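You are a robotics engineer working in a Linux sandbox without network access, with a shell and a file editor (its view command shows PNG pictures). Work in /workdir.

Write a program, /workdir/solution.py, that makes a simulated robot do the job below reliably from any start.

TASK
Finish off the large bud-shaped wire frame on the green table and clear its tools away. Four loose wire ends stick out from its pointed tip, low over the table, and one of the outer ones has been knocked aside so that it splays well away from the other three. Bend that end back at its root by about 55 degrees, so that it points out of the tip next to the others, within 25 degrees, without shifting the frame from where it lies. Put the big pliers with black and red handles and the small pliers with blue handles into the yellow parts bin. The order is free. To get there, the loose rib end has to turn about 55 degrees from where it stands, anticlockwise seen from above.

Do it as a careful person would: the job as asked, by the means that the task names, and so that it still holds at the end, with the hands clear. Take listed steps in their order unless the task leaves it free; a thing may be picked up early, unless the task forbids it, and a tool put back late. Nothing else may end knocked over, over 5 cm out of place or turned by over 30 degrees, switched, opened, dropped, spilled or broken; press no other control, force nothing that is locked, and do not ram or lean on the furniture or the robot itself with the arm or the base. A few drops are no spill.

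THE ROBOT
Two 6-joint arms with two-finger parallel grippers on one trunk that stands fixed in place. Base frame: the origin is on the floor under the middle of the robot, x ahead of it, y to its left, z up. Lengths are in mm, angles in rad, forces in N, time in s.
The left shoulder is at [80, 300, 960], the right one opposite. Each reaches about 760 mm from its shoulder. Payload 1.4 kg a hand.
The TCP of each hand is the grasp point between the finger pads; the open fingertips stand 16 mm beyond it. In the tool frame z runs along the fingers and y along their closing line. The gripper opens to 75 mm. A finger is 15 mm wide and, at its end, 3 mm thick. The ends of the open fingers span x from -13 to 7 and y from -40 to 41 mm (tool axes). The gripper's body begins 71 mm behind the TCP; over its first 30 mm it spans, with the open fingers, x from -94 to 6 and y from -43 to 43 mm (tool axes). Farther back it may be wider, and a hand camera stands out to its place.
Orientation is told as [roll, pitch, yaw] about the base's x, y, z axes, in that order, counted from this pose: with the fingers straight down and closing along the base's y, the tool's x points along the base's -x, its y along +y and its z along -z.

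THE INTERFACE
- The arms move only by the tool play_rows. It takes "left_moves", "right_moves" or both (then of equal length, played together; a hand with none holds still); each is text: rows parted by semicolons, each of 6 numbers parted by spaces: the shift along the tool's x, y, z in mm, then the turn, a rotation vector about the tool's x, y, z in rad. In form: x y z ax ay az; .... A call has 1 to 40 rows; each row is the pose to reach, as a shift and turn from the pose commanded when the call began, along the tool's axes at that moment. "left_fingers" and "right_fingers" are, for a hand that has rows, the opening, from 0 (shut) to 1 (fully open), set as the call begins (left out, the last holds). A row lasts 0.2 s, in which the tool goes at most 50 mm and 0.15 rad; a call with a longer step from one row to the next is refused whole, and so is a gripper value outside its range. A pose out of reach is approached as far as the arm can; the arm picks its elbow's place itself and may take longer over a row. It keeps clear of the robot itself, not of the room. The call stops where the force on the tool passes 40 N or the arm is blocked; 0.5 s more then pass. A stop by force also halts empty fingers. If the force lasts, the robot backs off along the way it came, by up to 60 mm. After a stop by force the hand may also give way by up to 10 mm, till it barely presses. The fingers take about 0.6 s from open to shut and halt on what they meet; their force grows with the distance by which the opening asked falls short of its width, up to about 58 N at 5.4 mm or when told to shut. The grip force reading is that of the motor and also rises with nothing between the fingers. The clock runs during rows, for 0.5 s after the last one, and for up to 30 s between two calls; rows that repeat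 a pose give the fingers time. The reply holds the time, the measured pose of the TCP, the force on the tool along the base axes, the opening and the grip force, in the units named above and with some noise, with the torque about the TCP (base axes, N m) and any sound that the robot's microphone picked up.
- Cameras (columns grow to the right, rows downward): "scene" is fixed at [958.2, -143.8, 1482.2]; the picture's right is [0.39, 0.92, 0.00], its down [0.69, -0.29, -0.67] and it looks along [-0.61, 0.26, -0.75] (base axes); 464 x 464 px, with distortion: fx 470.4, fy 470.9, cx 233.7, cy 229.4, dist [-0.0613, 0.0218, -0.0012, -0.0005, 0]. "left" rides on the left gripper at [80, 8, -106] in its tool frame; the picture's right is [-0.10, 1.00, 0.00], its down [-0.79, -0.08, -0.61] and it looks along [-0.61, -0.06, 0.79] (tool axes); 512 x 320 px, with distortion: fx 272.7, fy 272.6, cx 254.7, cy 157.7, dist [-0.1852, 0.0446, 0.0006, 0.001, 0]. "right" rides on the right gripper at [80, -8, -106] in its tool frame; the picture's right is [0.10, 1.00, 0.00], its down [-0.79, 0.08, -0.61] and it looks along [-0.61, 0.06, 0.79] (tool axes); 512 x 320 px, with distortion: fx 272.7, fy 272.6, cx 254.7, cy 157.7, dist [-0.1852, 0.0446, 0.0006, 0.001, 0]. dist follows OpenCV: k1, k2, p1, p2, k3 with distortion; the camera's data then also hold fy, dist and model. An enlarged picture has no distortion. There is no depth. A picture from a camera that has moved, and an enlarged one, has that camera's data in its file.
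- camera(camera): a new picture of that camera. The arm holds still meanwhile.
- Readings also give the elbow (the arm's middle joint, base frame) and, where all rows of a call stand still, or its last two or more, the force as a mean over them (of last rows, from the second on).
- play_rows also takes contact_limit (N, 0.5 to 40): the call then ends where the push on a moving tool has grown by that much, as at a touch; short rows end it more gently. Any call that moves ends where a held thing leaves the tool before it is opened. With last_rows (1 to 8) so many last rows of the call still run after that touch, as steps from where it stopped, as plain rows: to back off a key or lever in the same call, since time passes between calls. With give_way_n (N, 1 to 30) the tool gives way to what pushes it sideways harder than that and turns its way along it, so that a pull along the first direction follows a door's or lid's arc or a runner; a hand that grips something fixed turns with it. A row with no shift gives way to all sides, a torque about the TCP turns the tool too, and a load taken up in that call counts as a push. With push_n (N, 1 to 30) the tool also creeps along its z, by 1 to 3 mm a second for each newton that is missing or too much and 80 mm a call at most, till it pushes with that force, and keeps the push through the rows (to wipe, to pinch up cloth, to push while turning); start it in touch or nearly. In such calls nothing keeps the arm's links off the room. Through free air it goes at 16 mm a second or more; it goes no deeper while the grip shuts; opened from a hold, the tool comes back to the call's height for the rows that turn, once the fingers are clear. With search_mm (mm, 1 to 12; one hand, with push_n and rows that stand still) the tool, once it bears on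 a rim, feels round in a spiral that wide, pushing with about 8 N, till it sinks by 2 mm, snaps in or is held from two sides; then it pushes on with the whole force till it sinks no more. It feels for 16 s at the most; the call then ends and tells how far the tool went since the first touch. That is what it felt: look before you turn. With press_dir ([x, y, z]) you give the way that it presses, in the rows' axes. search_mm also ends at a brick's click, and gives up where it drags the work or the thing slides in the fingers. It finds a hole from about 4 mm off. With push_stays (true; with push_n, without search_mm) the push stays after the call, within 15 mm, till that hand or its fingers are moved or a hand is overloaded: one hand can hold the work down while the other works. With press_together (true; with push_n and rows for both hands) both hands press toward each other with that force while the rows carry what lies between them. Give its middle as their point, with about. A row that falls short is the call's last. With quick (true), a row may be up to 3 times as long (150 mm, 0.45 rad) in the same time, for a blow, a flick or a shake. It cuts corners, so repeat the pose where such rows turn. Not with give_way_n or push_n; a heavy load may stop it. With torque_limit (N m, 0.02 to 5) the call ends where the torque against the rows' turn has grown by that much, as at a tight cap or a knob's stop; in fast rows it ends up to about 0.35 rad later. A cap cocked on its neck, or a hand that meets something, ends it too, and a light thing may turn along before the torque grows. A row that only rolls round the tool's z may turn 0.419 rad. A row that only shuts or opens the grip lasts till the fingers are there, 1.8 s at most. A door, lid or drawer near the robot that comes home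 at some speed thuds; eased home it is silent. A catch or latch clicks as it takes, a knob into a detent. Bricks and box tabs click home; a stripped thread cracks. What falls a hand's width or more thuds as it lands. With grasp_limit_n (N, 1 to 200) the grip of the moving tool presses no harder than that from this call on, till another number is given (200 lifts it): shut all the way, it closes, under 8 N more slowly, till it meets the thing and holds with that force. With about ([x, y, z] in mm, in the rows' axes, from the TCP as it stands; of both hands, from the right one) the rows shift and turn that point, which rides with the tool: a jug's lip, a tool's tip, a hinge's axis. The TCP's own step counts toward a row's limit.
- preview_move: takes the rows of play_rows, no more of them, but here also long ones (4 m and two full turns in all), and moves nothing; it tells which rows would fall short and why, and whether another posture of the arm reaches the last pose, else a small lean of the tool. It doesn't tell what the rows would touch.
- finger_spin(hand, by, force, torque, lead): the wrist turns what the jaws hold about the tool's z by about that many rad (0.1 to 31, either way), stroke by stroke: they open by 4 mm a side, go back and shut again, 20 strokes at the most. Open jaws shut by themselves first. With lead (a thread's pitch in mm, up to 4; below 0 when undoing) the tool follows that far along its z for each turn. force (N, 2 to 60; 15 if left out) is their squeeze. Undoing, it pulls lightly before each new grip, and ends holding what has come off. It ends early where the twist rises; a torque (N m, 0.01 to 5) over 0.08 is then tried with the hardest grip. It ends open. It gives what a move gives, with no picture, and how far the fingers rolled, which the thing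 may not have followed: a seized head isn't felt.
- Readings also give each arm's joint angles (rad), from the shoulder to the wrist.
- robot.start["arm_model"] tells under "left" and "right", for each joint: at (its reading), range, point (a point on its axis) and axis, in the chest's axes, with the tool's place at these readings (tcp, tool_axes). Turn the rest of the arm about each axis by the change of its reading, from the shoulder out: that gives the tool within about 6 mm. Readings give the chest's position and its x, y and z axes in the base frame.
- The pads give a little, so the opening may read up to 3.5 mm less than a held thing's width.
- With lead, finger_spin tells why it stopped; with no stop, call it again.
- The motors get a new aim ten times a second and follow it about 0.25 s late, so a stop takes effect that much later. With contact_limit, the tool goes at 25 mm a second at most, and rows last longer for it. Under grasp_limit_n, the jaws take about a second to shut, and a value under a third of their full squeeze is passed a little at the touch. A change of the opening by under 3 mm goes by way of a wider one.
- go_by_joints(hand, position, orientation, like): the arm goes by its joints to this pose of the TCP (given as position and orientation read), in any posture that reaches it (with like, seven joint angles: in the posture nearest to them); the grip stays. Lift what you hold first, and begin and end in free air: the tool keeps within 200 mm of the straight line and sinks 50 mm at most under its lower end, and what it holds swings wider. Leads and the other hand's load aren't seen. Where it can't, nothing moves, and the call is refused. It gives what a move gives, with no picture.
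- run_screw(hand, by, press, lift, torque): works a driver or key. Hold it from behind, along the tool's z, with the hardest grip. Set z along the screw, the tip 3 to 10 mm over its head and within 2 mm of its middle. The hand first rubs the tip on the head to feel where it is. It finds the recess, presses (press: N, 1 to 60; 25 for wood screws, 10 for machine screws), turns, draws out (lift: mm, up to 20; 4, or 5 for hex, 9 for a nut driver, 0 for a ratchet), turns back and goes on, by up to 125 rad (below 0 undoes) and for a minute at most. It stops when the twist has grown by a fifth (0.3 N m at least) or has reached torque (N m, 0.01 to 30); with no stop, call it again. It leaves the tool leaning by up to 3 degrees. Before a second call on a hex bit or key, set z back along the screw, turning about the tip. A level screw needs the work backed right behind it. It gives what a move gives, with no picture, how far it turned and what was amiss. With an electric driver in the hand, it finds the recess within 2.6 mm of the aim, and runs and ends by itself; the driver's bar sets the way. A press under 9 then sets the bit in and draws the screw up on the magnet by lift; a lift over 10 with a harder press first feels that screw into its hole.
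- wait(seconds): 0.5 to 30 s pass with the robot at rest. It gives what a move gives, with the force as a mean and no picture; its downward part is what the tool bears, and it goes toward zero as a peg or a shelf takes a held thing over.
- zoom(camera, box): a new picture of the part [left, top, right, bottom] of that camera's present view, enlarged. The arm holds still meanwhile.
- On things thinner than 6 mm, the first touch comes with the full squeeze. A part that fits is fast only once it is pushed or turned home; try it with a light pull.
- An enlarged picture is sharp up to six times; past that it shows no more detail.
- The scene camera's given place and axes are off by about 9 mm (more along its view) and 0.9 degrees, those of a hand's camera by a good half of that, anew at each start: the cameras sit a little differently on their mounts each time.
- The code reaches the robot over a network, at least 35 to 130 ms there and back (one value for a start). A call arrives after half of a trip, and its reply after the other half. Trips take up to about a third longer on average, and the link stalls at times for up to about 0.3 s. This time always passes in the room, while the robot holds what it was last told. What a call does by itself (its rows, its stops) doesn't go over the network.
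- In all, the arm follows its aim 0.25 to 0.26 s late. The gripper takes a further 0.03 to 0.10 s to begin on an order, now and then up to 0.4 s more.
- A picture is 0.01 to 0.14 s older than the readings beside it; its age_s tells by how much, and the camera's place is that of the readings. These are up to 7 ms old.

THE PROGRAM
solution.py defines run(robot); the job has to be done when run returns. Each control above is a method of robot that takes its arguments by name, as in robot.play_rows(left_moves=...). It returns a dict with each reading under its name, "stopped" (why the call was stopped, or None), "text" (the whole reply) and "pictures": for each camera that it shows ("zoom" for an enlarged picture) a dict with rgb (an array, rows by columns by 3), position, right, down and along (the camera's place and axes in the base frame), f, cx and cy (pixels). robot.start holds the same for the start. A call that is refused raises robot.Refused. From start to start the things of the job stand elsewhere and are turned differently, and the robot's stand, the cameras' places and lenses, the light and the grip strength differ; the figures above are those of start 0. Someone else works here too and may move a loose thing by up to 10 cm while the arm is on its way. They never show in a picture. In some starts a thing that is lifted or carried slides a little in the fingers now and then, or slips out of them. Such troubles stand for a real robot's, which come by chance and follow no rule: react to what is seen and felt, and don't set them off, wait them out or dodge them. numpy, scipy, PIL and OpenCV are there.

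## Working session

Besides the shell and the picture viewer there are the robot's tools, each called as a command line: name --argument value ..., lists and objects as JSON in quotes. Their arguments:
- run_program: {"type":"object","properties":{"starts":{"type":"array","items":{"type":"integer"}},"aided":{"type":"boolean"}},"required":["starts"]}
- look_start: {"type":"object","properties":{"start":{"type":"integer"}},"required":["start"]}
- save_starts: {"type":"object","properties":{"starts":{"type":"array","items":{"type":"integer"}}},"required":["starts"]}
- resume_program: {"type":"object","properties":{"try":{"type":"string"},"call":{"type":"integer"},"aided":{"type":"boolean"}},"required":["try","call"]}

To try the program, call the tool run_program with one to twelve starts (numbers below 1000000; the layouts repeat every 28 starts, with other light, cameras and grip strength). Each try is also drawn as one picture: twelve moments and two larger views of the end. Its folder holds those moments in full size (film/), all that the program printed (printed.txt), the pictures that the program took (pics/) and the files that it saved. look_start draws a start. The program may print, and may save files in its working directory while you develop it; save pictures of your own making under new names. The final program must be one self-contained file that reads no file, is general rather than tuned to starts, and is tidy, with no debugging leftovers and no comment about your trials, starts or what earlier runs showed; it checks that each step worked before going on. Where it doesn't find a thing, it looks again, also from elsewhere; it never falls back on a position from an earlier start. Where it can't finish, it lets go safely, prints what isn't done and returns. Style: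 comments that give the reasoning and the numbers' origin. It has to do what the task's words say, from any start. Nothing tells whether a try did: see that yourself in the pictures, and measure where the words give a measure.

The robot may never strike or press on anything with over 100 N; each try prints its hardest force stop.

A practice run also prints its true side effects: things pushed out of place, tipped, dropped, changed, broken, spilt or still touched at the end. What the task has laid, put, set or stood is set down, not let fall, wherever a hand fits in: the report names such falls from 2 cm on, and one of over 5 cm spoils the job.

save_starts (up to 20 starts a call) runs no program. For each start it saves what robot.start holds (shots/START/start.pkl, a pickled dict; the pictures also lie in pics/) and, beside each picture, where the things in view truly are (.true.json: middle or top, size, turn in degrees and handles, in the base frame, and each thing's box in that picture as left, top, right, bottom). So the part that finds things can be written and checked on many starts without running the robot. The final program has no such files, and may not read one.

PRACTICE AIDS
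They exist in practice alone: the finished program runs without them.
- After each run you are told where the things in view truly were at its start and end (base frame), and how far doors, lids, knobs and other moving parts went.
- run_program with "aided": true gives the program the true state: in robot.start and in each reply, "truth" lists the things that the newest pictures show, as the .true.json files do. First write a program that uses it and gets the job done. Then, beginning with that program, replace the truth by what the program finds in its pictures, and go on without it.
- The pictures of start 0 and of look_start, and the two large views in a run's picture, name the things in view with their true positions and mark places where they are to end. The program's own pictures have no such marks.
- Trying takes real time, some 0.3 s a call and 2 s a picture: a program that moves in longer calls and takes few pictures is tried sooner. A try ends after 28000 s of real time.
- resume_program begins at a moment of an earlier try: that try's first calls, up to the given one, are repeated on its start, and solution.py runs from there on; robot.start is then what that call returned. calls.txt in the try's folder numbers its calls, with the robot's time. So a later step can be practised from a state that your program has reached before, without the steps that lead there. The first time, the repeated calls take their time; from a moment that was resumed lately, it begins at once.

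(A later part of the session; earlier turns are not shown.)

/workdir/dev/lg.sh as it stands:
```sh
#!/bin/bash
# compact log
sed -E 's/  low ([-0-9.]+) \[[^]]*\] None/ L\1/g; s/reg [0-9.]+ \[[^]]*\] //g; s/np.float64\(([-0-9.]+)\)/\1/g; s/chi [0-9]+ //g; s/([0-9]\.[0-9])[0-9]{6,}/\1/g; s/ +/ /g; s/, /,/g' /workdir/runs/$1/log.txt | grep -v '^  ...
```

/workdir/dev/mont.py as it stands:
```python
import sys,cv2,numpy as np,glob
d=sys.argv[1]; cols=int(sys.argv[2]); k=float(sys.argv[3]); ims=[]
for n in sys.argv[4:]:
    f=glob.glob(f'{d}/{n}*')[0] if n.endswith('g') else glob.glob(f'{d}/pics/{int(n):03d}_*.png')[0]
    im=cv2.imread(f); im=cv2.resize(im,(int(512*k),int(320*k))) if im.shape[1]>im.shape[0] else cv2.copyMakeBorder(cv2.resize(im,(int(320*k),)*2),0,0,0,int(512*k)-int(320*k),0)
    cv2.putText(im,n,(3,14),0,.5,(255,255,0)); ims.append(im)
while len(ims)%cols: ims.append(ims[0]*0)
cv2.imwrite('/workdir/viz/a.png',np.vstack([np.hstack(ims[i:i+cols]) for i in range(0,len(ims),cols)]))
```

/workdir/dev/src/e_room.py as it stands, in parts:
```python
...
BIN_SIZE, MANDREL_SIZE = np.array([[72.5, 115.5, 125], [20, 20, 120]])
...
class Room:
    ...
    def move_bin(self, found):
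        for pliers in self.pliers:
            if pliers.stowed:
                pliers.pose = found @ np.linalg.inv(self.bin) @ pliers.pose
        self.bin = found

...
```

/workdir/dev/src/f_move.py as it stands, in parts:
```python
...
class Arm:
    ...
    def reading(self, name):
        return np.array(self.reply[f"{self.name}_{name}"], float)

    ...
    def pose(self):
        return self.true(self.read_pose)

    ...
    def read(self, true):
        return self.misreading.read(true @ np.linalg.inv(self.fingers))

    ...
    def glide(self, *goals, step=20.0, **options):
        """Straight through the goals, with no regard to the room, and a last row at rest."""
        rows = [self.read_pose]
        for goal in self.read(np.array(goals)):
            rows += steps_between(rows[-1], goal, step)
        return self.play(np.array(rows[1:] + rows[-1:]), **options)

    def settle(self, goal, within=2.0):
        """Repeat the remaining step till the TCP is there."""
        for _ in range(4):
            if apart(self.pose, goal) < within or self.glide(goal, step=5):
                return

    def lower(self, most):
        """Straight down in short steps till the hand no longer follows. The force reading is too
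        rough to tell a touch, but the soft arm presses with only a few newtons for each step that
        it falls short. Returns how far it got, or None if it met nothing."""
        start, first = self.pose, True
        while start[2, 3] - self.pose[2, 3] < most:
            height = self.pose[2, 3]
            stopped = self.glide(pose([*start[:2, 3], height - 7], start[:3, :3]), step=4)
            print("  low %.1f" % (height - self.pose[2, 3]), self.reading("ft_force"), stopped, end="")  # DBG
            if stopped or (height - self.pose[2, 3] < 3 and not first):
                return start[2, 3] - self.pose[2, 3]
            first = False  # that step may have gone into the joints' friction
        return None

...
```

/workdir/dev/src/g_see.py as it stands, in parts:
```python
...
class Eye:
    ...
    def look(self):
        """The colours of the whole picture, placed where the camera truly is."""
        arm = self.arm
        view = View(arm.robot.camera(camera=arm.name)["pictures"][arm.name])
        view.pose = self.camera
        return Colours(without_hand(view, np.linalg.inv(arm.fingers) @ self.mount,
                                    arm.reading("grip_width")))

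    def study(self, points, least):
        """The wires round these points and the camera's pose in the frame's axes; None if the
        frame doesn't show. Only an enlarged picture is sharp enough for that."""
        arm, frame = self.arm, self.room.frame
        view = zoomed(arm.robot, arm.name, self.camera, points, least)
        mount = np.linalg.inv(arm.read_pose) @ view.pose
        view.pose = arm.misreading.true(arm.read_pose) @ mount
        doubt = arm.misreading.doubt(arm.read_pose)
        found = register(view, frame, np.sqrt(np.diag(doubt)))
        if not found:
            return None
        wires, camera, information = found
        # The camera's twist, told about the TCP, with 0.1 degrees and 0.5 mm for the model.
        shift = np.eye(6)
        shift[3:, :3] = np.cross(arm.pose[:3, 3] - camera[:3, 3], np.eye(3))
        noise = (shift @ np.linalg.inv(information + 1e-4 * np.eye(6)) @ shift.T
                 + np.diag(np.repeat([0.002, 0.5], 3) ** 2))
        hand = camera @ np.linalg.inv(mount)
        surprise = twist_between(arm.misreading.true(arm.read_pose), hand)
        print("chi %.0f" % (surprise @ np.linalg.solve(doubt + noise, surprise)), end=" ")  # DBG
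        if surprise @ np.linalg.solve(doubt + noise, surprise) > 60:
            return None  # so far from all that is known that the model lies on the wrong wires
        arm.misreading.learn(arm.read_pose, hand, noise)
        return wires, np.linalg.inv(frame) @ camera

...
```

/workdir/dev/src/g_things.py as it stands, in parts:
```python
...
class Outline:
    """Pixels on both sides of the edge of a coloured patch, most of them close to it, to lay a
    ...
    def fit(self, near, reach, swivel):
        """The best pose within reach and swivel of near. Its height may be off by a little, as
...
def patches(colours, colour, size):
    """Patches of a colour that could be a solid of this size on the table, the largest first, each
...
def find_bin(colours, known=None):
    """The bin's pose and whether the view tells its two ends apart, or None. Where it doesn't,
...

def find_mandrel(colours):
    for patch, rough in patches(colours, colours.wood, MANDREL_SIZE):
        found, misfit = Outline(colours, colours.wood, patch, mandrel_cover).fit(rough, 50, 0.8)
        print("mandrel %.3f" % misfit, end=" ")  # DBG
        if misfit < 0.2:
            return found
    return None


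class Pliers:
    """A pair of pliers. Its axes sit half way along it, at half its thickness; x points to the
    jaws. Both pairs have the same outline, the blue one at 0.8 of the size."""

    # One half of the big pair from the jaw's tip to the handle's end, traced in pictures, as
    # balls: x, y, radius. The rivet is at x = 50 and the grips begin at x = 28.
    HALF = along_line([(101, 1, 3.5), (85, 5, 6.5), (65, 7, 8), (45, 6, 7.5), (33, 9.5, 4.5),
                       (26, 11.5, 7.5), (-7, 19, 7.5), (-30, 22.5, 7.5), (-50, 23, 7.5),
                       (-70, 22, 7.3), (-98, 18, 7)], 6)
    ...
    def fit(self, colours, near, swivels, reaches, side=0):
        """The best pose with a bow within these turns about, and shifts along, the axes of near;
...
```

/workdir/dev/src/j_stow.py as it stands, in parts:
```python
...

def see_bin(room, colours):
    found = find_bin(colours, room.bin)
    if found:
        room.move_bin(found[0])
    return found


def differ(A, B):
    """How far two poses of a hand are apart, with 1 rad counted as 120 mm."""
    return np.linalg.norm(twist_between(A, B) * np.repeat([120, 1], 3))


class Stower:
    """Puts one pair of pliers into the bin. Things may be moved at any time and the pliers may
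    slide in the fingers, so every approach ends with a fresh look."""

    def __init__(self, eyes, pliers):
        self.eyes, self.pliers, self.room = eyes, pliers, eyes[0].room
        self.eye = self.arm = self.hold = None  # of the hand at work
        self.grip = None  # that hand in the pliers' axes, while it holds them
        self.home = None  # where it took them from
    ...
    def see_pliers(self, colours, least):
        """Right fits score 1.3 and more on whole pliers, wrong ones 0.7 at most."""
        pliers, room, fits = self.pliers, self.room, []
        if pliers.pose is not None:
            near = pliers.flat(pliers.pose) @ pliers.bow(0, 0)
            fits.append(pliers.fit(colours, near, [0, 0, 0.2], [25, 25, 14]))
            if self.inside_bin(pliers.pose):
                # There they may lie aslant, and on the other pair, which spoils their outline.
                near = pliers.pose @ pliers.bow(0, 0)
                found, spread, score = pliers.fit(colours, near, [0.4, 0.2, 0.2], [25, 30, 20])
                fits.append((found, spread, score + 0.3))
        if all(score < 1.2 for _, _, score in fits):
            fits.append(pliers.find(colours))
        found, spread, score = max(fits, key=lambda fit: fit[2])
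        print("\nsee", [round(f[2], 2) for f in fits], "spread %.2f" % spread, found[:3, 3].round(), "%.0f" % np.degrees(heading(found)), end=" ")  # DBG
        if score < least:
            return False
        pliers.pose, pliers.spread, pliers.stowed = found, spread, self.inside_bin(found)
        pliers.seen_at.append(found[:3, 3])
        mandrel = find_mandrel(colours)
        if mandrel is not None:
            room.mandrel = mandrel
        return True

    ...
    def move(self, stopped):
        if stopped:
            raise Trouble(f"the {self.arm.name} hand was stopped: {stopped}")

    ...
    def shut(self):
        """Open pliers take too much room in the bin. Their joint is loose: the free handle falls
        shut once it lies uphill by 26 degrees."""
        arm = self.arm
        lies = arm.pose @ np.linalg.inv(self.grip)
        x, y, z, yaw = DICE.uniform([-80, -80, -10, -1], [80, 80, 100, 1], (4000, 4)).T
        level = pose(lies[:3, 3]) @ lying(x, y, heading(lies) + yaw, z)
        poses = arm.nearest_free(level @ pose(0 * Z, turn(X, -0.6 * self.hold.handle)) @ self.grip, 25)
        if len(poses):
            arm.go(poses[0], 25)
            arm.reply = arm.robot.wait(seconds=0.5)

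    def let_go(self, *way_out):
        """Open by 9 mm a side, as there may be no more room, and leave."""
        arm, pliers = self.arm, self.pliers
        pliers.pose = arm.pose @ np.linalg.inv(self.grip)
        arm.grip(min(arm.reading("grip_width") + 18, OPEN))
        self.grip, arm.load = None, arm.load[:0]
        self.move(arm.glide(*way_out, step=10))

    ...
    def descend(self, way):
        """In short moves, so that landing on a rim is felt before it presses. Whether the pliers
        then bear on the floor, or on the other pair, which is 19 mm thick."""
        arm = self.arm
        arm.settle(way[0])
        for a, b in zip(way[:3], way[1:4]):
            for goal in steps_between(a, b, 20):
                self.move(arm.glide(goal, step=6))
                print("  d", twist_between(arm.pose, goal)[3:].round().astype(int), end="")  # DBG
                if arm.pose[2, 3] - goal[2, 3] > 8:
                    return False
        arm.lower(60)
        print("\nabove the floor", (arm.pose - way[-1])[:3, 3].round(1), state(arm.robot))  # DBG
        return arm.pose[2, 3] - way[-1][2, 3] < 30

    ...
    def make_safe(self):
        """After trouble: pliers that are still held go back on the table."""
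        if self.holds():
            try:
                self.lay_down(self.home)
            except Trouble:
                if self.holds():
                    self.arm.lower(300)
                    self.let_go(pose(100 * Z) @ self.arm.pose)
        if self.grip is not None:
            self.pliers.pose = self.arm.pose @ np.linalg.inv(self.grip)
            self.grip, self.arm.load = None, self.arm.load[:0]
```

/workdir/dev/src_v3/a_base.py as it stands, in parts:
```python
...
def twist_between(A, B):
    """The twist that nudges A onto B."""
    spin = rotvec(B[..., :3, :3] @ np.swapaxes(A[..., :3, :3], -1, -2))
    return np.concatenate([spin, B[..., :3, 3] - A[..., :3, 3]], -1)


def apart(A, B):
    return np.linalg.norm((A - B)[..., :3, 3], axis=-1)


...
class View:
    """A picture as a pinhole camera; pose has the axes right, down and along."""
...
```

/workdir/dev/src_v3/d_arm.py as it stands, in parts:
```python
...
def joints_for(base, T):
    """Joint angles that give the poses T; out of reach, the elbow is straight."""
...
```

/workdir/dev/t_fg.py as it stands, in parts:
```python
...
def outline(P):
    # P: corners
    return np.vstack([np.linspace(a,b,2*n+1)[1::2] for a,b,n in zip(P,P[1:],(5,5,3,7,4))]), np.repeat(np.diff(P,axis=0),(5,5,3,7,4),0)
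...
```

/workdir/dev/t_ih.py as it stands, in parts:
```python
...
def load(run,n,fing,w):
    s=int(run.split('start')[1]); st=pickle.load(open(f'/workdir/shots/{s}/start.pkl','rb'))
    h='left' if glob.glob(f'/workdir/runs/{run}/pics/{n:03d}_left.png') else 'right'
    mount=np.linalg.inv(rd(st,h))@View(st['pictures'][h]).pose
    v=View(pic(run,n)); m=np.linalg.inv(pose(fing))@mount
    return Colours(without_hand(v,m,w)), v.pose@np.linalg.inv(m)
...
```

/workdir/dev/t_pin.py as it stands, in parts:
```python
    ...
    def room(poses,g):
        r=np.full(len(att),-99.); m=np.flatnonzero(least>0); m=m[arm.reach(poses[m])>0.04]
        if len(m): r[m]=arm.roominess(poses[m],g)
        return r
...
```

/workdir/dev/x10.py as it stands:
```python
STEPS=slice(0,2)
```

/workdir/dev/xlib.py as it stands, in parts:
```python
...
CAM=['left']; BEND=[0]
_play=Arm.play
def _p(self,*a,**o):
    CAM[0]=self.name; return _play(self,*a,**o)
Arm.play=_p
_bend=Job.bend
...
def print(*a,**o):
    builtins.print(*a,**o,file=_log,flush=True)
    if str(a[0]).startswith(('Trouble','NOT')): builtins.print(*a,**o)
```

View /workdir/viz/a.png

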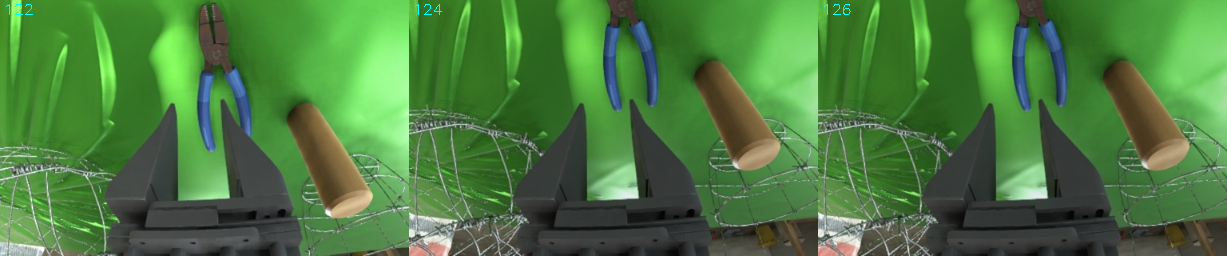

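```bash
cd /workdir/dev; cat > ed.py <<'EOF'
def sub(f,a,b,n=1):
    p='/workdir/dev/src/'+f; s=open(p).read(); assert s.count(a)==n,(f,a,s.count(a)); open(p,'w').write(s.replace(a,b))
EOF
python3 - <<'EOF'
from ed import sub
sub('f_move.py','''    def settle(self, goal''','''    def rest(self):
        """Wait till the hand stands still: a picture is older than the readings that place it."""
        for _ in range(4):
            before = self.read_pose
            self.reply = self.robot.wait(seconds=0.5)
            if apart(before, self.read_pose) < 1:
                return
            print("REST", self.name, apart(before, self.read_pose).round(1), joints_for(self.base, before).round(2).tolist(), end=" ")  # DBG

    def settle(self, goal''')
sub('f_move.py','(height - self.pose[2, 3] < 3 and not first)','(abs(height - self.pose[2, 3]) < 3 and not first)')
sub('g_see.py','''        arm = self.arm
        view = View(arm.robot.camera''','''        arm = self.arm
        arm.rest()
        view = View(arm.robot.camera''')
sub('g_see.py','''        arm, frame = self.arm, self.room.frame
''','''        arm, frame = self.arm, self.room.frame
        arm.rest()
''')
sub('h_bend.py','        arm.reply = arm.robot.wait(seconds=0.5)\n','        arm.rest()\n')
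sub('j_stow.py','            arm.reply = arm.robot.wait(seconds=0.5)\n','')
sub('j_stow.py','''                self.move(arm.glide(goal, step=6))
                print("  d", twist_between(arm.pose, goal)[3:].round().astype(int), end="")  # DBG
                if arm.pose[2, 3] - goal[2, 3] > 8:
                    return False
''','''                for _ in range(2):  # the first try may go into the joints' friction
                    self.move(arm.glide(goal, step=6))
                    print("  d", twist_between(arm.pose, goal)[3:].round().astype(int), end="")  # DBG
                    if arm.pose[2, 3] - goal[2, 3] < 8:
                        break
                else:
                    return False
''')
sub('j_stow.py','''            self.pliers.pose = self.arm.pose @ np.linalg.inv(self.grip)
            self.grip, self.arm.load = None, self.arm.load[:0]
''','''            self.let_go(self.arm.pose)
''')
sub('j_stow.py','''        mandrel = find_mandrel(colours)
        if mandrel is not None:
            room.mandrel = mandrel
''','''        see_mandrel(room, colours)
''')
sub('k_run.py','''        mandrel = find_mandrel(colours)
        if mandrel is not None:
            room.mandrel = mandrel
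''','''        see_mandrel(room, colours)
''')
s=open('src/g_things.py').read()
a=s.index('def find_mandrel'); b=s.index('class Pliers')
s=s[:a]+'''def see_bin(room, colours):
    found = find_bin(colours, room.bin)
    if found:
        room.move_bin(found[0])
    return found


def see_mandrel(room, colours):
    """Note where the mandrel stands, if it shows. The bin's shaded walls look like wood too, and
    right fits misplace less than 15 % of the outline."""
    for patch, rough in patches(colours, colours.wood, MANDREL_SIZE):
        if room.bin is None or apart(rough, room.bin) > 250:
            found, misfit = Outline(colours, colours.wood, patch, mandrel_cover).fit(rough, 50, 0.8)
            print("mandrel %.3f" % misfit, found[:2, 3].round(), end=" ")  # DBG
            if misfit < 0.15:
                room.mandrel = found
                return


'''+s[b:]
open('src/g_things.py','w').write(s)
sub('j_stow.py','''def see_bin(room, colours):
    found = find_bin(colours, room.bin)
    if found:
        room.move_bin(found[0])
    return found


''','')
EOF
python3 - <<'EOF'
p='/workdir/dev/xlib.py'; s=open(p).read()
s=s.replace('''def _p(self,*a,**o):
    CAM[0]=self.name; return _play(self,*a,**o)
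''','''_mv=open('moves.txt','w')
def _p(self,rp,**o):
    CAM[0]=self.name; a=self.read_pose; l=self.lead.copy(); r=_play(self,rp,**o)
    q0,qg,q1=joints_for(self.base,np.array([a,rp[-1],self.read_pose]))
    _mv.write(repr([self.name,float(self.reply['time_s']),len(rp),*(np.round(v,4).tolist() for v in(q0,qg,q1,l,twist_between(self.read_pose,rp[-1])[3:],self.reading('ft_force'))),r])+'\\n'); _mv.flush()
    return r
''')
open(p,'w').write(s)
EOF
echo "STEPS=slice(0,3)" > x10.py; ./build.sh "xlib.py x10.py"
```

```text
2070 ../solution.py
```

run_program --starts '[2,27,9,25]' --aided true

```text
start 2: the program ran to its end; ended at 468 s after 247 calls; force stops 0; side effects: none; picture: runs/029_start2/film.png
truly, at the start (base frame, mm): combination pliers middle [413.0, 221.0, 728.0], turned -84.0 degrees; scrap tray top [399.0, -89.0, 724.0], turned 0.0 degrees; small blue pliers middle [472.0, 410.0, 727.0], turned 142.0 degrees; parts bin middle [399.0, -89.0, 782.0], turned 0.0 degrees; pliers handle middle [437.0, 237.0, 728.0], turned to 1.0 degrees (shut 0.0, open 32.0); loose rib end tip middle [742.0, -120.0, 777.0], turned to -0.0 degrees (shut 0.0, open 178.0); red lamp cord middle [148.0, -549.0, 1093.0]
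truly, at the end (base frame, mm): loose rib end middle [699.0, -30.0, 757.0], turned to 7.8 degrees (shut 0.0, open 178.0); combination pliers middle [414.0, -61.0, 732.0], turned -91.0 degrees; scrap tray top [395.0, -68.0, 724.0], turned -1.0 degrees; small blue pliers middle [402.0, -77.0, 745.0], turned 78.0 degrees; red lamp cord middle [148.0, -549.0, 1093.0]; thick wooden mandrel middle [510.0, 527.0, 780.0], turned -180.0 degrees; pliers handle middle [382.0, -84.0, 738.0], turned to -0.0 degrees (shut 0.0, open 32.0); parts bin middle [395.0, -68.0, 782.0], turned -1.0 degrees
truly, parts that move: pliers handle turns from 0 (shut) to 32 (open) degrees: 1 at the start, -0 to 6 on the way, -0 at the end; loose rib end tip turns from 0 (shut) to 178 (open) degrees: -0 at the start, -0 to -0 on the way, -0 at the end; raised wire end middle turns from 0 (shut) to 178 (open) degrees: 0 at the start, 0 to 0 on the way, 0 at the end; loose rib end tip turns from 0 (shut) to 178 (open) degrees: -0 at the start, -0.1 to -0 on the way, -0.1 at the end; loose rib end tip turns from 0 (shut) to 178 (open) degrees: -0 at the start, -0 to -0 on the way, -0 at the end; raised wire end tip turns from 0 (shut) to 178 (open) degrees: -0 at the start, -0 to -0 on the way, -0 at the end; loose rib end middle turns from 0 (shut) to 178 (open) degrees: -0 at the start, -0.1 to -0 on the way, -0.1 at the end; loose rib end tip turns from 0 (shut) to 178 (open) degrees: -0 at the start, -0 to -0 on the way, -0 at the end

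start 27: the program ran to its end; ended at 765 s after 366 calls; force stops 0; side effects: none; picture: runs/029_start27/film.png
truly, at the start (base frame, mm): combination pliers middle [355.0, 196.0, 728.0], turned -112.0 degrees; scrap tray top [352.0, -90.0, 724.0], turned -180.0 degrees; small blue pliers middle [373.0, 463.0, 727.0], turned -3.0 degrees; parts bin middle [352.0, -90.0, 782.0], turned -180.0 degrees; raised wire end middle middle [528.0, 192.0, 977.0], turned to 0.0 degrees (shut 0.0, open 178.0); raised wire end tip middle [547.0, 207.0, 987.0], turned to -0.0 degrees (shut 0.0, open 178.0); pliers handle middle [384.0, 199.0, 728.0], turned to 1.0 degrees (shut 0.0, open 32.0); loose rib end tip middle [639.0, -110.0, 752.0], turned to -0.0 degrees (shut 0.0, open 178.0); loose rib end tip middle [674.0, -117.0, 777.0], turned to -0.0 degrees (shut 0.0, open 178.0); loose rib end middle middle [641.0, -73.0, 756.0], turned to -0.0 degrees (shut 0.0, open 178.0); loose rib end middle middle [666.0, -75.0, 771.0], turned to -0.0 degrees (shut 0.0, open 178.0); loose rib end middle middle [686.0, -60.0, 761.0], turned to 0.0 degrees (shut 0.0, open 178.0); red lamp cord middle [98.0, -499.0, 1093.0]; pliers handle middle [365.0, 489.0, 726.0], turned to 6.0 degrees (shut 0.0, open 32.0); large wire frame middle [638.0, 134.0, 870.0], turned -180.0 degrees; thick wooden mandrel middle [442.0, 530.0, 780.0], turned -180.0 degrees
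truly, at the end (base frame, mm): loose rib end middle [626.0, -29.0, 757.0], turned to 2.5 degrees (shut 0.0, open 178.0); combination pliers middle [424.0, 225.0, 728.0], turned -152.0 degrees; scrap tray top [352.0, -90.0, 724.0], turned 180.0 degrees; small blue pliers middle [367.0, -97.0, 731.0], turned -90.0 degrees; thick wooden mandrel middle [442.0, 530.0, 780.0], turned -180.0 degrees; raised wire end middle middle [529.0, 194.0, 977.0], turned to 0.0 degrees (shut 0.0, open 178.0); raised wire end tip middle [548.0, 208.0, 987.0], turned to -0.0 degrees (shut 0.0, open 178.0); red lamp cord middle [98.0, -499.0, 1093.0]; pliers handle middle [448.0, 210.0, 728.0], turned to -0.0 degrees (shut 0.0, open 32.0); parts bin middle [352.0, -90.0, 782.0], turned 180.0 degrees; pliers handle middle [387.0, -86.0, 730.0], turned to -0.0 degrees (shut 0.0, open 32.0); small started wire frame middle [572.0, 650.0, 770.0], turned 180.0 degrees; large wire frame middle [639.0, 134.0, 870.0], turned 179.0 degrees
truly, parts that move: raised wire end middle turns from 0 (shut) to 178 (open) degrees: 0 at the start, 0 to 0 on the way, 0 at the end; raised wire end tip turns from 0 (shut) to 178 (open) degrees: -0 at the start, -0 to -0 on the way, -0 at the end; pliers handle turns from 0 (shut) to 32 (open) degrees: 1 at the start, 1 to 1 on the way, 1 at the end; loose rib end tip turns from 0 (shut) to 178 (open) degrees: -0 at the start, -0 to -0 on the way, -0 at the end; loose rib end tip turns from 0 (shut) to 178 (open) degrees: -0 at the start, -0 to -0 on the way, -0 at the end; loose rib end middle turns from 0 (shut) to 178 (open) degrees: -0 at the start, -0 to -0 on the way, -0 at the end; loose rib end middle turns from 0 (shut) to 178 (open) degrees: -0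 at the start, -0 to -0 on the way, -0 at the end; loose rib end middle turns from 0 (shut) to 178 (open) degrees: 0 at the start, 0 to 0 on the way, 0 at the end
Trouble: no hand has room to move the big pliers.
Trouble: no hand has room to move the big pliers.
Trouble: no hand has room to move the big pliers.
Trouble: no hand has room to move the big pliers.
NOT DONE: The big pliers are not in the bin.
Trouble: the left hand was stopped: stopped in row 7 (left hand): the held thing left the tool; the commanded pose is now the measured one.

start 9: the program ran to its end; ended at 1178 s after 607 calls; force stops 0; side effects: none; picture: runs/029_start9/film.png
truly, at the start (base frame, mm): combination pliers middle [369.0, 302.0, 728.0], turned -83.0 degrees; scrap tray top [415.0, -88.0, 724.0], turned 119.0 degrees; small blue pliers middle [481.0, 553.0, 727.0], turned -24.0 degrees; pliers handle middle [393.0, 319.0, 728.0], turned to 1.0 degrees (shut 0.0, open 32.0); parts bin middle [415.0, -88.0, 782.0], turned 119.0 degrees; large wire frame middle [656.0, 246.0, 870.0], turned -180.0 degrees; pliers handle middle [482.0, 580.0, 726.0], turned to 6.0 degrees (shut 0.0, open 32.0); thick wooden mandrel middle [460.0, 641.0, 780.0], turned -180.0 degrees; red lamp cord middle [98.0, -499.0, 1093.0]
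truly, at the end (base frame, mm): loose rib end middle [649.0, 84.0, 757.0], turned to -1.1 degrees (shut 0.0, open 178.0); combination pliers middle [419.0, -107.0, 732.0], turned -151.0 degrees; scrap tray top [415.0, -88.0, 724.0], turned 119.0 degrees; small blue pliers middle [382.0, 557.0, 727.0], turned -85.0 degrees; red lamp cord middle [98.0, -499.0, 1093.0]; pliers handle middle [402.0, 570.0, 726.0], turned to 0.8 degrees (shut 0.0, open 32.0); thick wooden mandrel middle [460.0, 641.0, 780.0], turned -180.0 degrees; large wire frame middle [658.0, 246.0, 870.0], turned -180.0 degrees; parts bin middle [415.0, -88.0, 782.0], turned 119.0 degrees
truly, parts that move: pliers handle turns from 0 (shut) to 32 (open) degrees: 1 at the start, 1 to 1.1 on the way, 1.1 at the end; pliers handle turns from 0 (shut) to 32 (open) degrees: 6 at the start, 4.8 to 6 on the way, 4.8 at the end; raised wire end turns from 0 (shut) to 178 (open) degrees: -0 at the start, -0 to -0 on the way, -0 at the end; raised wire end middle turns from 0 (shut) to 178 (open) degrees: 0 at the start, 0 to 0.1 on the way, 0.1 at the end; raised wire end tip turns from 0 (shut) to 178 (open) degrees: -0 at the start, -0 to -0 on the way, -0 at the end; loose rib end middle turns from 0 (shut) to 178 (open) degrees: -0 at the start, -0 to -0 on the way, -0 at the end; loose rib end tip turns from 0 (shut) to 178 (open) degrees: -0 at the start, -0 to -0 on the way, -0 at the end; loose rib end tip turns from 0 (shut) to 178 (open) degrees: -0 at the start, -0 to -0 on the way, -0 at the end
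Trouble: the left arm finds no free way.
Trouble: the left arm finds no free way.
Trouble: the left arm finds no free way.
Trouble: the left hand was stopped: stopped in row 8 (left hand): the held thing left the tool; the commanded pose is now the measured one.
Trouble: the left hand was stopped: stopped in row 7 (left hand): the held thing left the tool; the commanded pose is now the measured one.
NOT DONE: The blue pliers are not in the bin.

start 25: the program ran to its end; ended at 476 s after 267 calls; force stops 0; side effects: none; picture: runs/029_start25/film.png
truly, at the start (base frame, mm): combination pliers middle [280.0, 185.0, 728.0], turned -94.0 degrees; scrap tray top [320.0, -164.0, 724.0], turned -180.0 degrees; small blue pliers middle [412.0, 323.0, 727.0], turned 163.0 degrees; pliers handle middle [414.0, 296.0, 726.0], turned to 6.0 degrees (shut 0.0, open 32.0); thick wooden mandrel middle [410.0, 456.0, 780.0], turned -180.0 degrees; parts bin middle [320.0, -164.0, 782.0], turned -180.0 degrees; pliers handle middle [306.0, 197.0, 728.0], turned to 1.0 degrees (shut 0.0, open 32.0); upright wire end tip middle [561.0, 489.0, 879.0], turned to -0.0 degrees (shut 0.0, open 178.0); upright wire end middle middle [560.0, 491.0, 851.0], turned to -0.0 degrees (shut 0.0, open 178.0); loose rib end tip middle [547.0, -113.0, 782.0], turned to -0.0 degrees (shut 0.0, open 178.0); upright wire end middle [560.0, 492.0, 828.0], turned to -0.0 degrees (shut 0.0, open 178.0); large wire frame middle [606.0, 60.0, 870.0], turned -180.0 degrees; small started wire frame middle [540.0, 576.0, 770.0], turned 180.0 degrees; upright wire end middle middle [625.0, 596.0, 852.0], turned to 0.0 degrees (shut 0.0, open 178.0)
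truly, at the end (base frame, mm): loose rib end middle [596.0, -102.0, 757.0], turned to 1.3 degrees (shut 0.0, open 178.0); combination pliers middle [347.0, -175.0, 732.0], turned -87.0 degrees; scrap tray top [324.0, -168.0, 724.0], turned 180.0 degrees; small blue pliers middle [299.0, -157.0, 731.0], turned 90.0 degrees; thick wooden mandrel middle [410.0, 456.0, 780.0], turned -180.0 degrees; parts bin middle [324.0, -168.0, 782.0], turned 180.0 degrees; pliers handle middle [371.0, -160.0, 732.0], turned to 0.0 degrees (shut 0.0, open 32.0); pliers handle middle [279.0, -168.0, 730.0], turned to 0.0 degrees (shut 0.0, open 32.0); red lamp cord middle [48.0, -549.0, 1093.0]; loose rib end tip middle [578.0, -153.0, 759.0], turned to -1.7 degrees (shut 0.0, open 178.0); loose rib end tip middle [606.0, -183.0, 752.0], turned to -0.1 degrees (shut 0.0, open 178.0); loose rib end tip middle [641.0, -191.0, 777.0], turned to -0.1 degrees (shut 0.0, open 178.0); loose rib end middle middle [608.0, -146.0, 756.0], turned to -0.1 degrees (shut 0.0, open 178.0); loose rib end middle middle [588.0, -124.0, 758.0], turned to -1.5 degrees (shut 0.0, open 178.0); loose rib end middle middle [633.0, -148.0, 771.0], turned to 0.0 degrees (shut 0.0, open 178.0); large wire frame middle [606.0, 61.0, 870.0], turned 180.0 degrees
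truly, parts that move: pliers handle turns from 0 (shut) to 32 (open) degrees: 6 at the start, 6 to 6 on the way, 6 at the end; pliers handle turns from 0 (shut) to 32 (open) degrees: 1 at the start, 1 to 1 on the way, 1 at the end; upright wire end tip turns from 0 (shut) to 178 (open) degrees: -0 at the start, -0 to -0 on the way, -0 at the end; upright wire end middle turns from 0 (shut) to 178 (open) degrees: -0 at the start, -0 to -0 on the way, -0 at the end; loose rib end tip turns from 0 (shut) to 178 (open) degrees: -0 at the start, -0 to -0 on the way, -0 at the end; upright wire end turns from 0 (shut) to 178 (open) degrees: -0 at the start, -0 to -0 on the way, -0 at the end; upright wire end middle turns from 0 (shut) to 178 (open) degrees: 0 at the start, 0 to 0 on the way, 0 at the end; raised wire end turns from 0 (shut) to 178 (open) degrees: -0 at the start, -0 to -0 on the way, -0 at the end
```

```bash
cd /workdir; dev/lg.sh 029_start9 230 | sed -n '1,200p' | grep -v '^ *\[' | sed -E "s/'part': \([^)]*\)//; s/mandrel [0-9.]+ \[[^]]*\]/M/g" | awk 'NR>14' | head -90
```

```text
in hand [0.9,0.68,0.42] spread 0.02 [-1. 1.7 -3.2 3.1 -1.8 2.5] 16.0 {'comb': (447,-99,873,-151,7),'smal': (485,562,727,-24,0),}
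bin 0.051 0.137 hover [ -2.3 0.7 -91.5 16.1 -112.9 -1.1] believed [-15.1 19.8 160.8]
placing 106.5 [16. 7. 36.] lean 18
 L7.0 L8.2 L5.6 L3.8 L4.1 L0.2
laid 28.8 {'comb': (378,303,728,-85,0),'smal': (485,562,727,-24,0),}
see [1.85] spread 0.00 [385. 294. 725.] -86 
plans [10,102,28,129,1135,1061,1120,1061] left [-1.0,0.0,-0.58] False
see [1.66] spread 0.00 [382. 294. 730.] -87 
see [1.53] spread 0.00 [383. 294. 731.] -84 L8.9 L9.8 L8.5 L1.7
pick gone 28.8 {'comb': (378,303,728,-85,0),'smal': (485,562,727,-24,0),}
width 15.6 58.0
in hand [0.89,0.53,0.55] spread 0.03 [ 1.2 -2.5 -2.7 -0.7 -1.1 -1.2] 15.6 {'comb': (369,318,762,-85,2),'smal': (485,562,727,-24,0),}
placing 8.4 [19. 5. 27.] lean 7
Trouble: the left arm finds no free way.
 L7.3 L6.8 L7.9 L3.3 L1.6
laid 26.7 {'comb': (375,302,728,-83,0),'smal': (485,562,727,-24,0),}
scene share 0.38
bin 0.042 0.052 M 
survey [666. 242.] [([426.0,-94.0],-61),([474.0,632.0],-13),([383.0,296.0],-84),([490.0,559.0],-27)]
bin 0.043 0.117 
see [1.93] spread 0.02 [383. 296. 729.] -84 M 
plans [0,2,18,12,1123,1061,1114,1061] left [-1.0,0.0,0.01] False
see [1.42] spread 0.02 [382. 299. 734.] -83 
see [1.22] spread 0.02 [383. 294. 727.] -84 L7.8 L8.2 L6.4 L5.8 L0.5
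pick gone 28.6 {'comb': (375,302,728,-83,0),'smal': (485,562,727,-24,0),}
width 15.8 58.2
in hand [0.92,0.76,0.4] spread 0.03 [-1.1 -0. -2.4 0.9 -1.5 0. ] 15.8 {'comb': (368,300,765,-84,1),'smal': (485,562,727,-24,0),}
placing 0.1 [-26. 4. 15.] lean 5
in hand [0.92,0.75,0.39] spread 0.01 [ 2.6 -0.1 -2.9 0.6 -2. 0.4] 15.8 {'comb': (443,-93,868,-150,5),'smal': (485,562,727,-24,0),}
bin 0.054 0.055 hover [ 3.2 1.7 -0.2 6.5 -11. 7.4] believed [-12.6 -19.8 147.8]
 d [ 8 -7 0] d [ 2 -1 -1] d [ 8 -10 10] d [ 0 2 -7] d [-2 1 -5] d [-1 1 -2] d [0 2 2] L12.7 L12.4 L10.0 L3.4 L0.4
above the floor [-5.6 -3.7 -5.3] {'comb': (425,-117,732,-151,1),'smal': (485,562,727,-24,0),}
see [1.5,1.79] spread 0.05 [ 416. -133. 723.] -150 
see [1.92] spread 0.12 [497. 554. 729.] -27 M 
plans [2,1004,96,118,1061,1061,1061,1061] left [-1.0,0.0,0.12] False
see [1.77] spread 0.13 [495. 552. 728.] -27 M 
see [1.65] spread 0.11 [496. 554. 728.] -28 M L8.5 L9.3 L6.9 L3.7 L0.6
pick gone 28.9 {'comb': (425,-117,732,-151,0),'smal': (485,562,727,-24,0),}
width 12.6 57.9
in hand [1.34,1.23,0.76] spread 0.10 [ 0.1 0.1 -0.5 -4.5 -1.7 3.2] 12.5 {'comb': (425,-117,732,-151,0),'smal': (475,557,733,-25,3),}
placing 0.1 [-23. 3. 12.] lean 7
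Trouble: the left arm finds no free way.
 L4.8 L7.8 L8.8 L6.1 L0.8
laid 28.2 {'comb': (425,-117,732,-151,0),'smal': (481,561,727,-25,1),}
scene share 0.38
bin 0.041 0.054 M 
survey [666. 241.] [([428.0,-97.0],119),([471.0,634.0],-15),([426.0,-132.0],-150),([487.0,556.0],-27)]
bin 0.033 0.085 
see [1.91] spread 0.07 [492. 550. 730.] -27 M 
plans [1,230,97,119,1061,1061,1061,1061] left [-1.0,0.0,0.12] False
see [1.78] spread 0.06 [487. 555. 728.] -28 M 
see [0.23,1.44] spread 0.24 [408. 558. 726.] -89 M 
see [1.26] spread 0.22 [410. 554. 728.] -90 M 
plans [1,105,1022,103,1155,1061,1205,1061] left [-1.0,0.0,0.35] False
see [1.76] spread 0.24 [409. 561. 725.] -89 M 
see [1.58] spread 0.25 [408. 562. 724.] -89 M L7.2 L8.3 L8.3 L0.5
pick gone 24.2 {'comb': (425,-117,732,-151,0),'smal': (398,563,727,-83,0),}
width 12.6 57.7
in hand [1.39,1.19,0.75] spread 0.26 [ 0. -14.7 -2.1 -5.1 -0.8 -5.3] 12.6 {'comb': (425,-117,732,-151,0),'smal': (391,558,736,-84,2),}
in hand [1.39,1.22,0.75] spread 0.25 [ 0. -12.9 -1.3 -4.8 -1.9 -5.9] 12.6 {'comb': (425,-117,732,-151,0),'smal': (454,504,819,-69,33),}
placing 5.7 [-8. -8. 22.] lean 2
Trouble: the left arm finds no free way.
 L7.5 L8.5 L6.7 L5.1 L0.5
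laid 28.2 {'comb': (425,-117,732,-151,0),'smal': (400,565,727,-83,1),}
scene share 0.38
bin 0.048 0.060 M 
survey [666. 241.] [([428.0,-97.0],119),([472.0,633.0],-13),([426.0,-132.0],-150),([404.0,562.0],-83)]
bin 0.035 0.057 bin 0.050 0.098 
see [1.93] spread 0.01 [412. 560. 723.] -84 M 
plans [1,106,6,104,1156,1061,1150,1061] left [-1.0,0.0,0.37] False
see [1.83] spread 0.01 [408. 564. 728.] -83 M 
see [1.5] spread 0.00 [409. 565. 730.] -83 M L9.2 L8.2 L8.7 L5.6 L0.4
pick gone 32.0 {'comb': (425,-117,732,-151,0),'smal': (400,565,727,-83,0),}
width 12.2 57.7
Trouble: the left hand was stopped: stopped in row 8 (left hand): the held thing left the tool; the commanded pose is now the measured one.
scene share 0.36
bin 0.057 0.072 M 
survey [665. 244.] [([429.0,-95.0],119),([471.0,635.0],-31),([426.0,-131.0],-150),([401.0,562.0],-84)]
bin 0.033 0.048 bin 0.023 0.047 bin 0.014 0.014 bin 0.012 0.057 
see [1.95] spread 0.01 [408. 559. 726.] -85 M 
plans [663,107,662,194,1158,1061,1150,1061,22,12] left [-0.8,0.33,0.38] [371.8 135.4]
see [1.75] spread 0.00 [408. 565. 728.] -85 M 
see [1.52] spread 0.01 [408. 565. 728.] -84 M L7.9 L10.0 L8.9 L2.2
pick gone 29.0 {'comb': (425,-117,732,-151,0),'smal': (397,562,727,-84,0),}
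width 12.4 57.7
Trouble: the left hand was stopped: stopped in row 7 (left hand): the held thing left the tool; the commanded pose is now the measured one.
NOT DONE: The blue pliers are not in the bin.
scene share 0.39
bin 0.048 0.072 M 
survey [666. 242.] [([427.0,-96.0],-62),([470.0,634.0],-14),([429.0,-61.0],29),([397.0,555.0],-85)]
```

View /workdir/runs/029_start27/film.png

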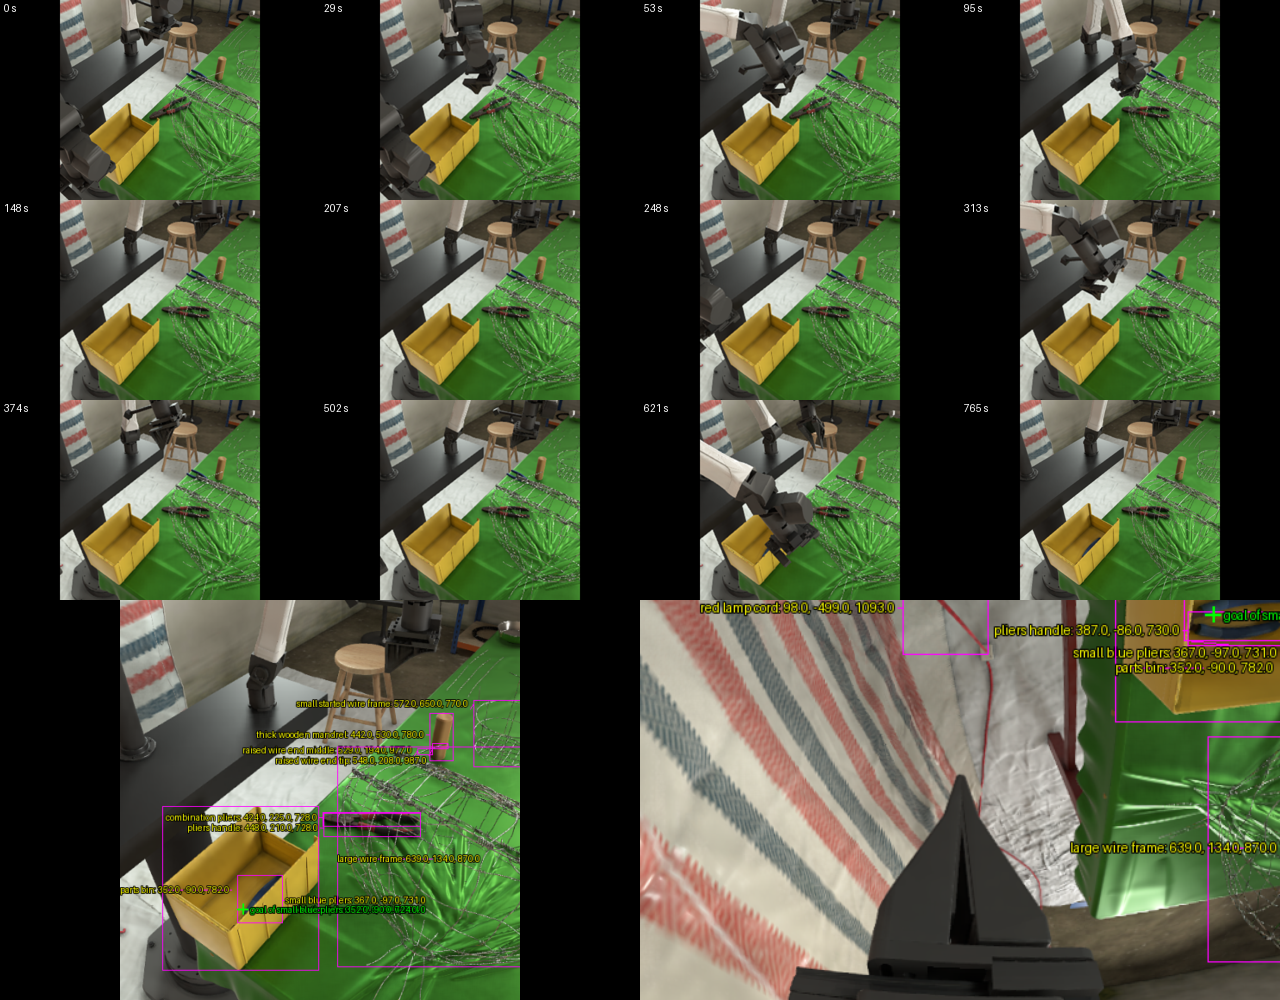

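```bash
cd /workdir; dev/lg.sh 029_start9 200 | head -14 | sed -E "s/'part': \([^)]*\)//"; ls runs/029_start9/pics | grep png | grep -v zoom | sed 's/.png//; s/_left/l/; s/_right/r/; s/_scene/s/' | tr '\n' ' '; python3 - <<'EOF'
import numpy as np
np.set_printoptions(suppress=True,precision=3,linewidth=200)
M=[eval(l) for l in open('/workdir/runs/029_start9/moves.txt')]
for m in M:
    if 395<m[1]<440: print(m[1],m[2],'dq',(np.array(m[4])-m[3])[:4],'err',(np.array(m[4])-m[5])[:4],'lead',np.array(m[6])[:4],np.round(m[7]),m[8])
EOF
```

```text
scene share 0.36
bin 0.040 0.058 mandrel 0.130 [479. 630.] 
survey [665. 240.] [([425.0,-90.0],119),([479.0,630.0],-32),([390.0,297.0],-85),([494.0,557.0],-27)]
fingers [0.5 0.7 6.7] 0.7
fingers [2.8 2.2 4.9] 0.83
bin 0.030 0.077 
see [1.91] spread 0.03 [391. 297. 729.] -84 mandrel 0.058 [478. 635.] 
plans [0,3,94,48,1120,1061,1113,1061] left [-1.0,0.0,0.02] False
see [1.41] spread 0.04 [386. 299. 728.] -84 
see [1.23] spread 0.03 [387. 302. 729.] -84 L7.2 L8.0 L9.0 L6.8 L1.4
pick gone 32.2 {'comb': (381,303,728,-83,0),'smal': (485,562,727,-24,0),}
width 16.0 58.3
in hand [0.91,0.7,0.41] spread 0.04 [ 1.1 1.7 -2.9 3.1 -2. 1.3] 16.0 {'comb': (373,303,766,-84,2),'smal': (485,562,727,-24,0),}
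placing 0.3 [-28. 4. 17.] lean 9
000l 000r 000s 001s 038r 045l 052l 056l 064l 069l 070l 080l 081l 097l 102l 107l 111l 117l 122l 123l 132l 139s 161r 168l 174l 177l 186l 190l 191l 199l 200l 219l 224l 233l 240l 245l 254l 258l 259l 267l 271s 292r 298l 304l 308l 311l 318l 321l 328l 332l 333l 337l 338l 347l 353s 374r 379r 385l 391l 394l 401l 408s 429r 434r 440l 446l 453l 458l 461l 467l 475s 497r 503r 549r 551r 553r 555r 557r 559r 573r 590r 592r 594r 596r 598r 600r 614r 628r 630r 632r 634r 636r 652r 405.4 34 dq [ 1.162 -0.745  0.772  0.056] err [-0.014  0.011 -0.009  0.007] lead [ 0.002  0.013 -0.007  0.005] [ 1. -2. -1.] [4.8, 0.6, 0.4]
407.3 5 dq [ 0.029  0.132 -0.115 -0.149] err [-0.006  0.004  0.01  -0.001] lead [-0.003  0.003 -0.003  0.002] [-0. -3. -4.] [-5.3, -2.6, -1.8]
415.9 3 dq [0. 0. 0. 0.] err [-0.001 -0.001 -0.002  0.011] lead [-0.003  0.01   0.003 -0.005] [-2. -2.  1.] [-2.7, -1.2, -0.4]
421.2 21 dq [ 0.08   0.664 -0.506  0.077] err [-0.005 -0.002  0.022 -0.008] lead [-0.003  0.009  0.001  0.005] [-2. -3. -4.] [-5.3, -2.4, 0.3]
422.4 3 dq [-0.005 -0.002  0.022 -0.008] err [-0.001 -0.001  0.02  -0.006] lead [-0.002  0.01   0.007 -0.003] [-3. -2. -4.] [1.7, 1.0, 0.9]
423.6 3 dq [-0.001 -0.001  0.02  -0.006] err [ 0.    -0.002 -0.005  0.003] lead [-0.003 -0.002  0.007 -0.005] [1. 0. 2.] [1.9, 1.0, 0.4]
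428.8 10 dq [ 0.005 -0.015  0.194 -0.183] err [-0.002 -0.013 -0.012  0.002] lead [-0.003 -0.009  0.002 -0.002] [5. 2. 8.] [-6.9, -4.0, 0.4]
430.4 4 dq [-0.002 -0.013 -0.012  0.002] err [ 0.001 -0.01   0.016 -0.01 ] lead [ 0.001 -0.012 -0.005 -0.003] [-1.  0.  1.] [-4.9, -1.9, -0.4]
434.9 6 dq [ 0.008  0.019  0.053 -0.076] err [ 0.004  0.002  0.009 -0.011] lead [ 0.    -0.012  0.007 -0.005] [-1.  2. -3.] [-1.4, -1.6, 1.4]
435.9 2 dq [ 0.004  0.002  0.009 -0.011] err [-0.001  0.002 -0.015  0.012] lead [ 0.003  0.012  0.007 -0.005] [ 2. -0.  3.] [2.2, 1.9, 0.9]
436.9 2 dq [-0.001  0.002 -0.015  0.012] err [-0.004 -0.005  0.01  -0.005] lead [ 0.002  0.012 -0.007  0.005] [ 0. -1.  0.] [-6.4, -2.3, 0.3]
438.0 3 dq [-0.     0.011  0.007 -0.018] err [-0.     0.009 -0.023  0.018] lead [-0.002  0.006  0.003 -0.   ] [1. 0. 1.] [-0.6, -0.4, 2.3]
439.2 3 dq [-0.     0.023 -0.016 -0.003] err [ 0.    -0.001 -0.008  0.004] lead [-0.003  0.012 -0.007  0.005] [2. 1. 2.] [-3.6, -2.1, 0.7]
```

```bash
cd /workdir; rm -f viz/a.png; python3 dev/mont.py runs/029_start9 4 0.62 38 80 117 199 332 337 374 379 429 434 440 446; python3 - <<'EOF'
import numpy as np
np.set_printoptions(suppress=True,precision=3,linewidth=200)
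M=[eval(l) for l in open('/workdir/runs/029_start9/moves.txt')]
for m in M:
    if 439.5<m[1]<455: print(m[1],m[2],'dq',(np.array(m[4])-m[3])[:4],'err',(np.array(m[4])-m[5])[:4],'lead',np.array(m[6])[:4],np.round(m[7]),m[8])
EOF
```

```text
440.4 3 dq [-0.     0.015 -0.003 -0.018] err [-0.001 -0.007  0.017  0.003] lead [-0.003  0.01  -0.007  0.002] [-4. -2. -0.] [-0.2, -0.6, 1.7]
441.8 4 dq [-0.001  0.006  0.02  -0.012] err [0.001 0.003 0.009 0.002] lead [-0.003  0.005  0.007 -0.002] [-4. -2. -3.] [7.4, 3.7, 3.3]
443.1 4 dq [ 0.001  0.01   0.01  -0.007] err [-0.     0.005  0.017 -0.013] lead [-0.002  0.012  0.007 -0.004] [-3. -2. -6.] [0.8, 0.2, 5.6]
444.6 3 dq [0. 0. 0. 0.] err [ 0.     0.003 -0.005  0.002] lead [-0.001  0.012  0.007 -0.005] [ 0.  0. -0.] [4.1, 2.1, 5.7]
446.0 4 dq [-0.004 -0.058 -0.001  0.069] err [-0.003 -0.04  -0.011  0.014] lead [-0.001  0.012  0.002 -0.003] [ 8.  3. 20.] [6.1, 2.7, -4.6]
```

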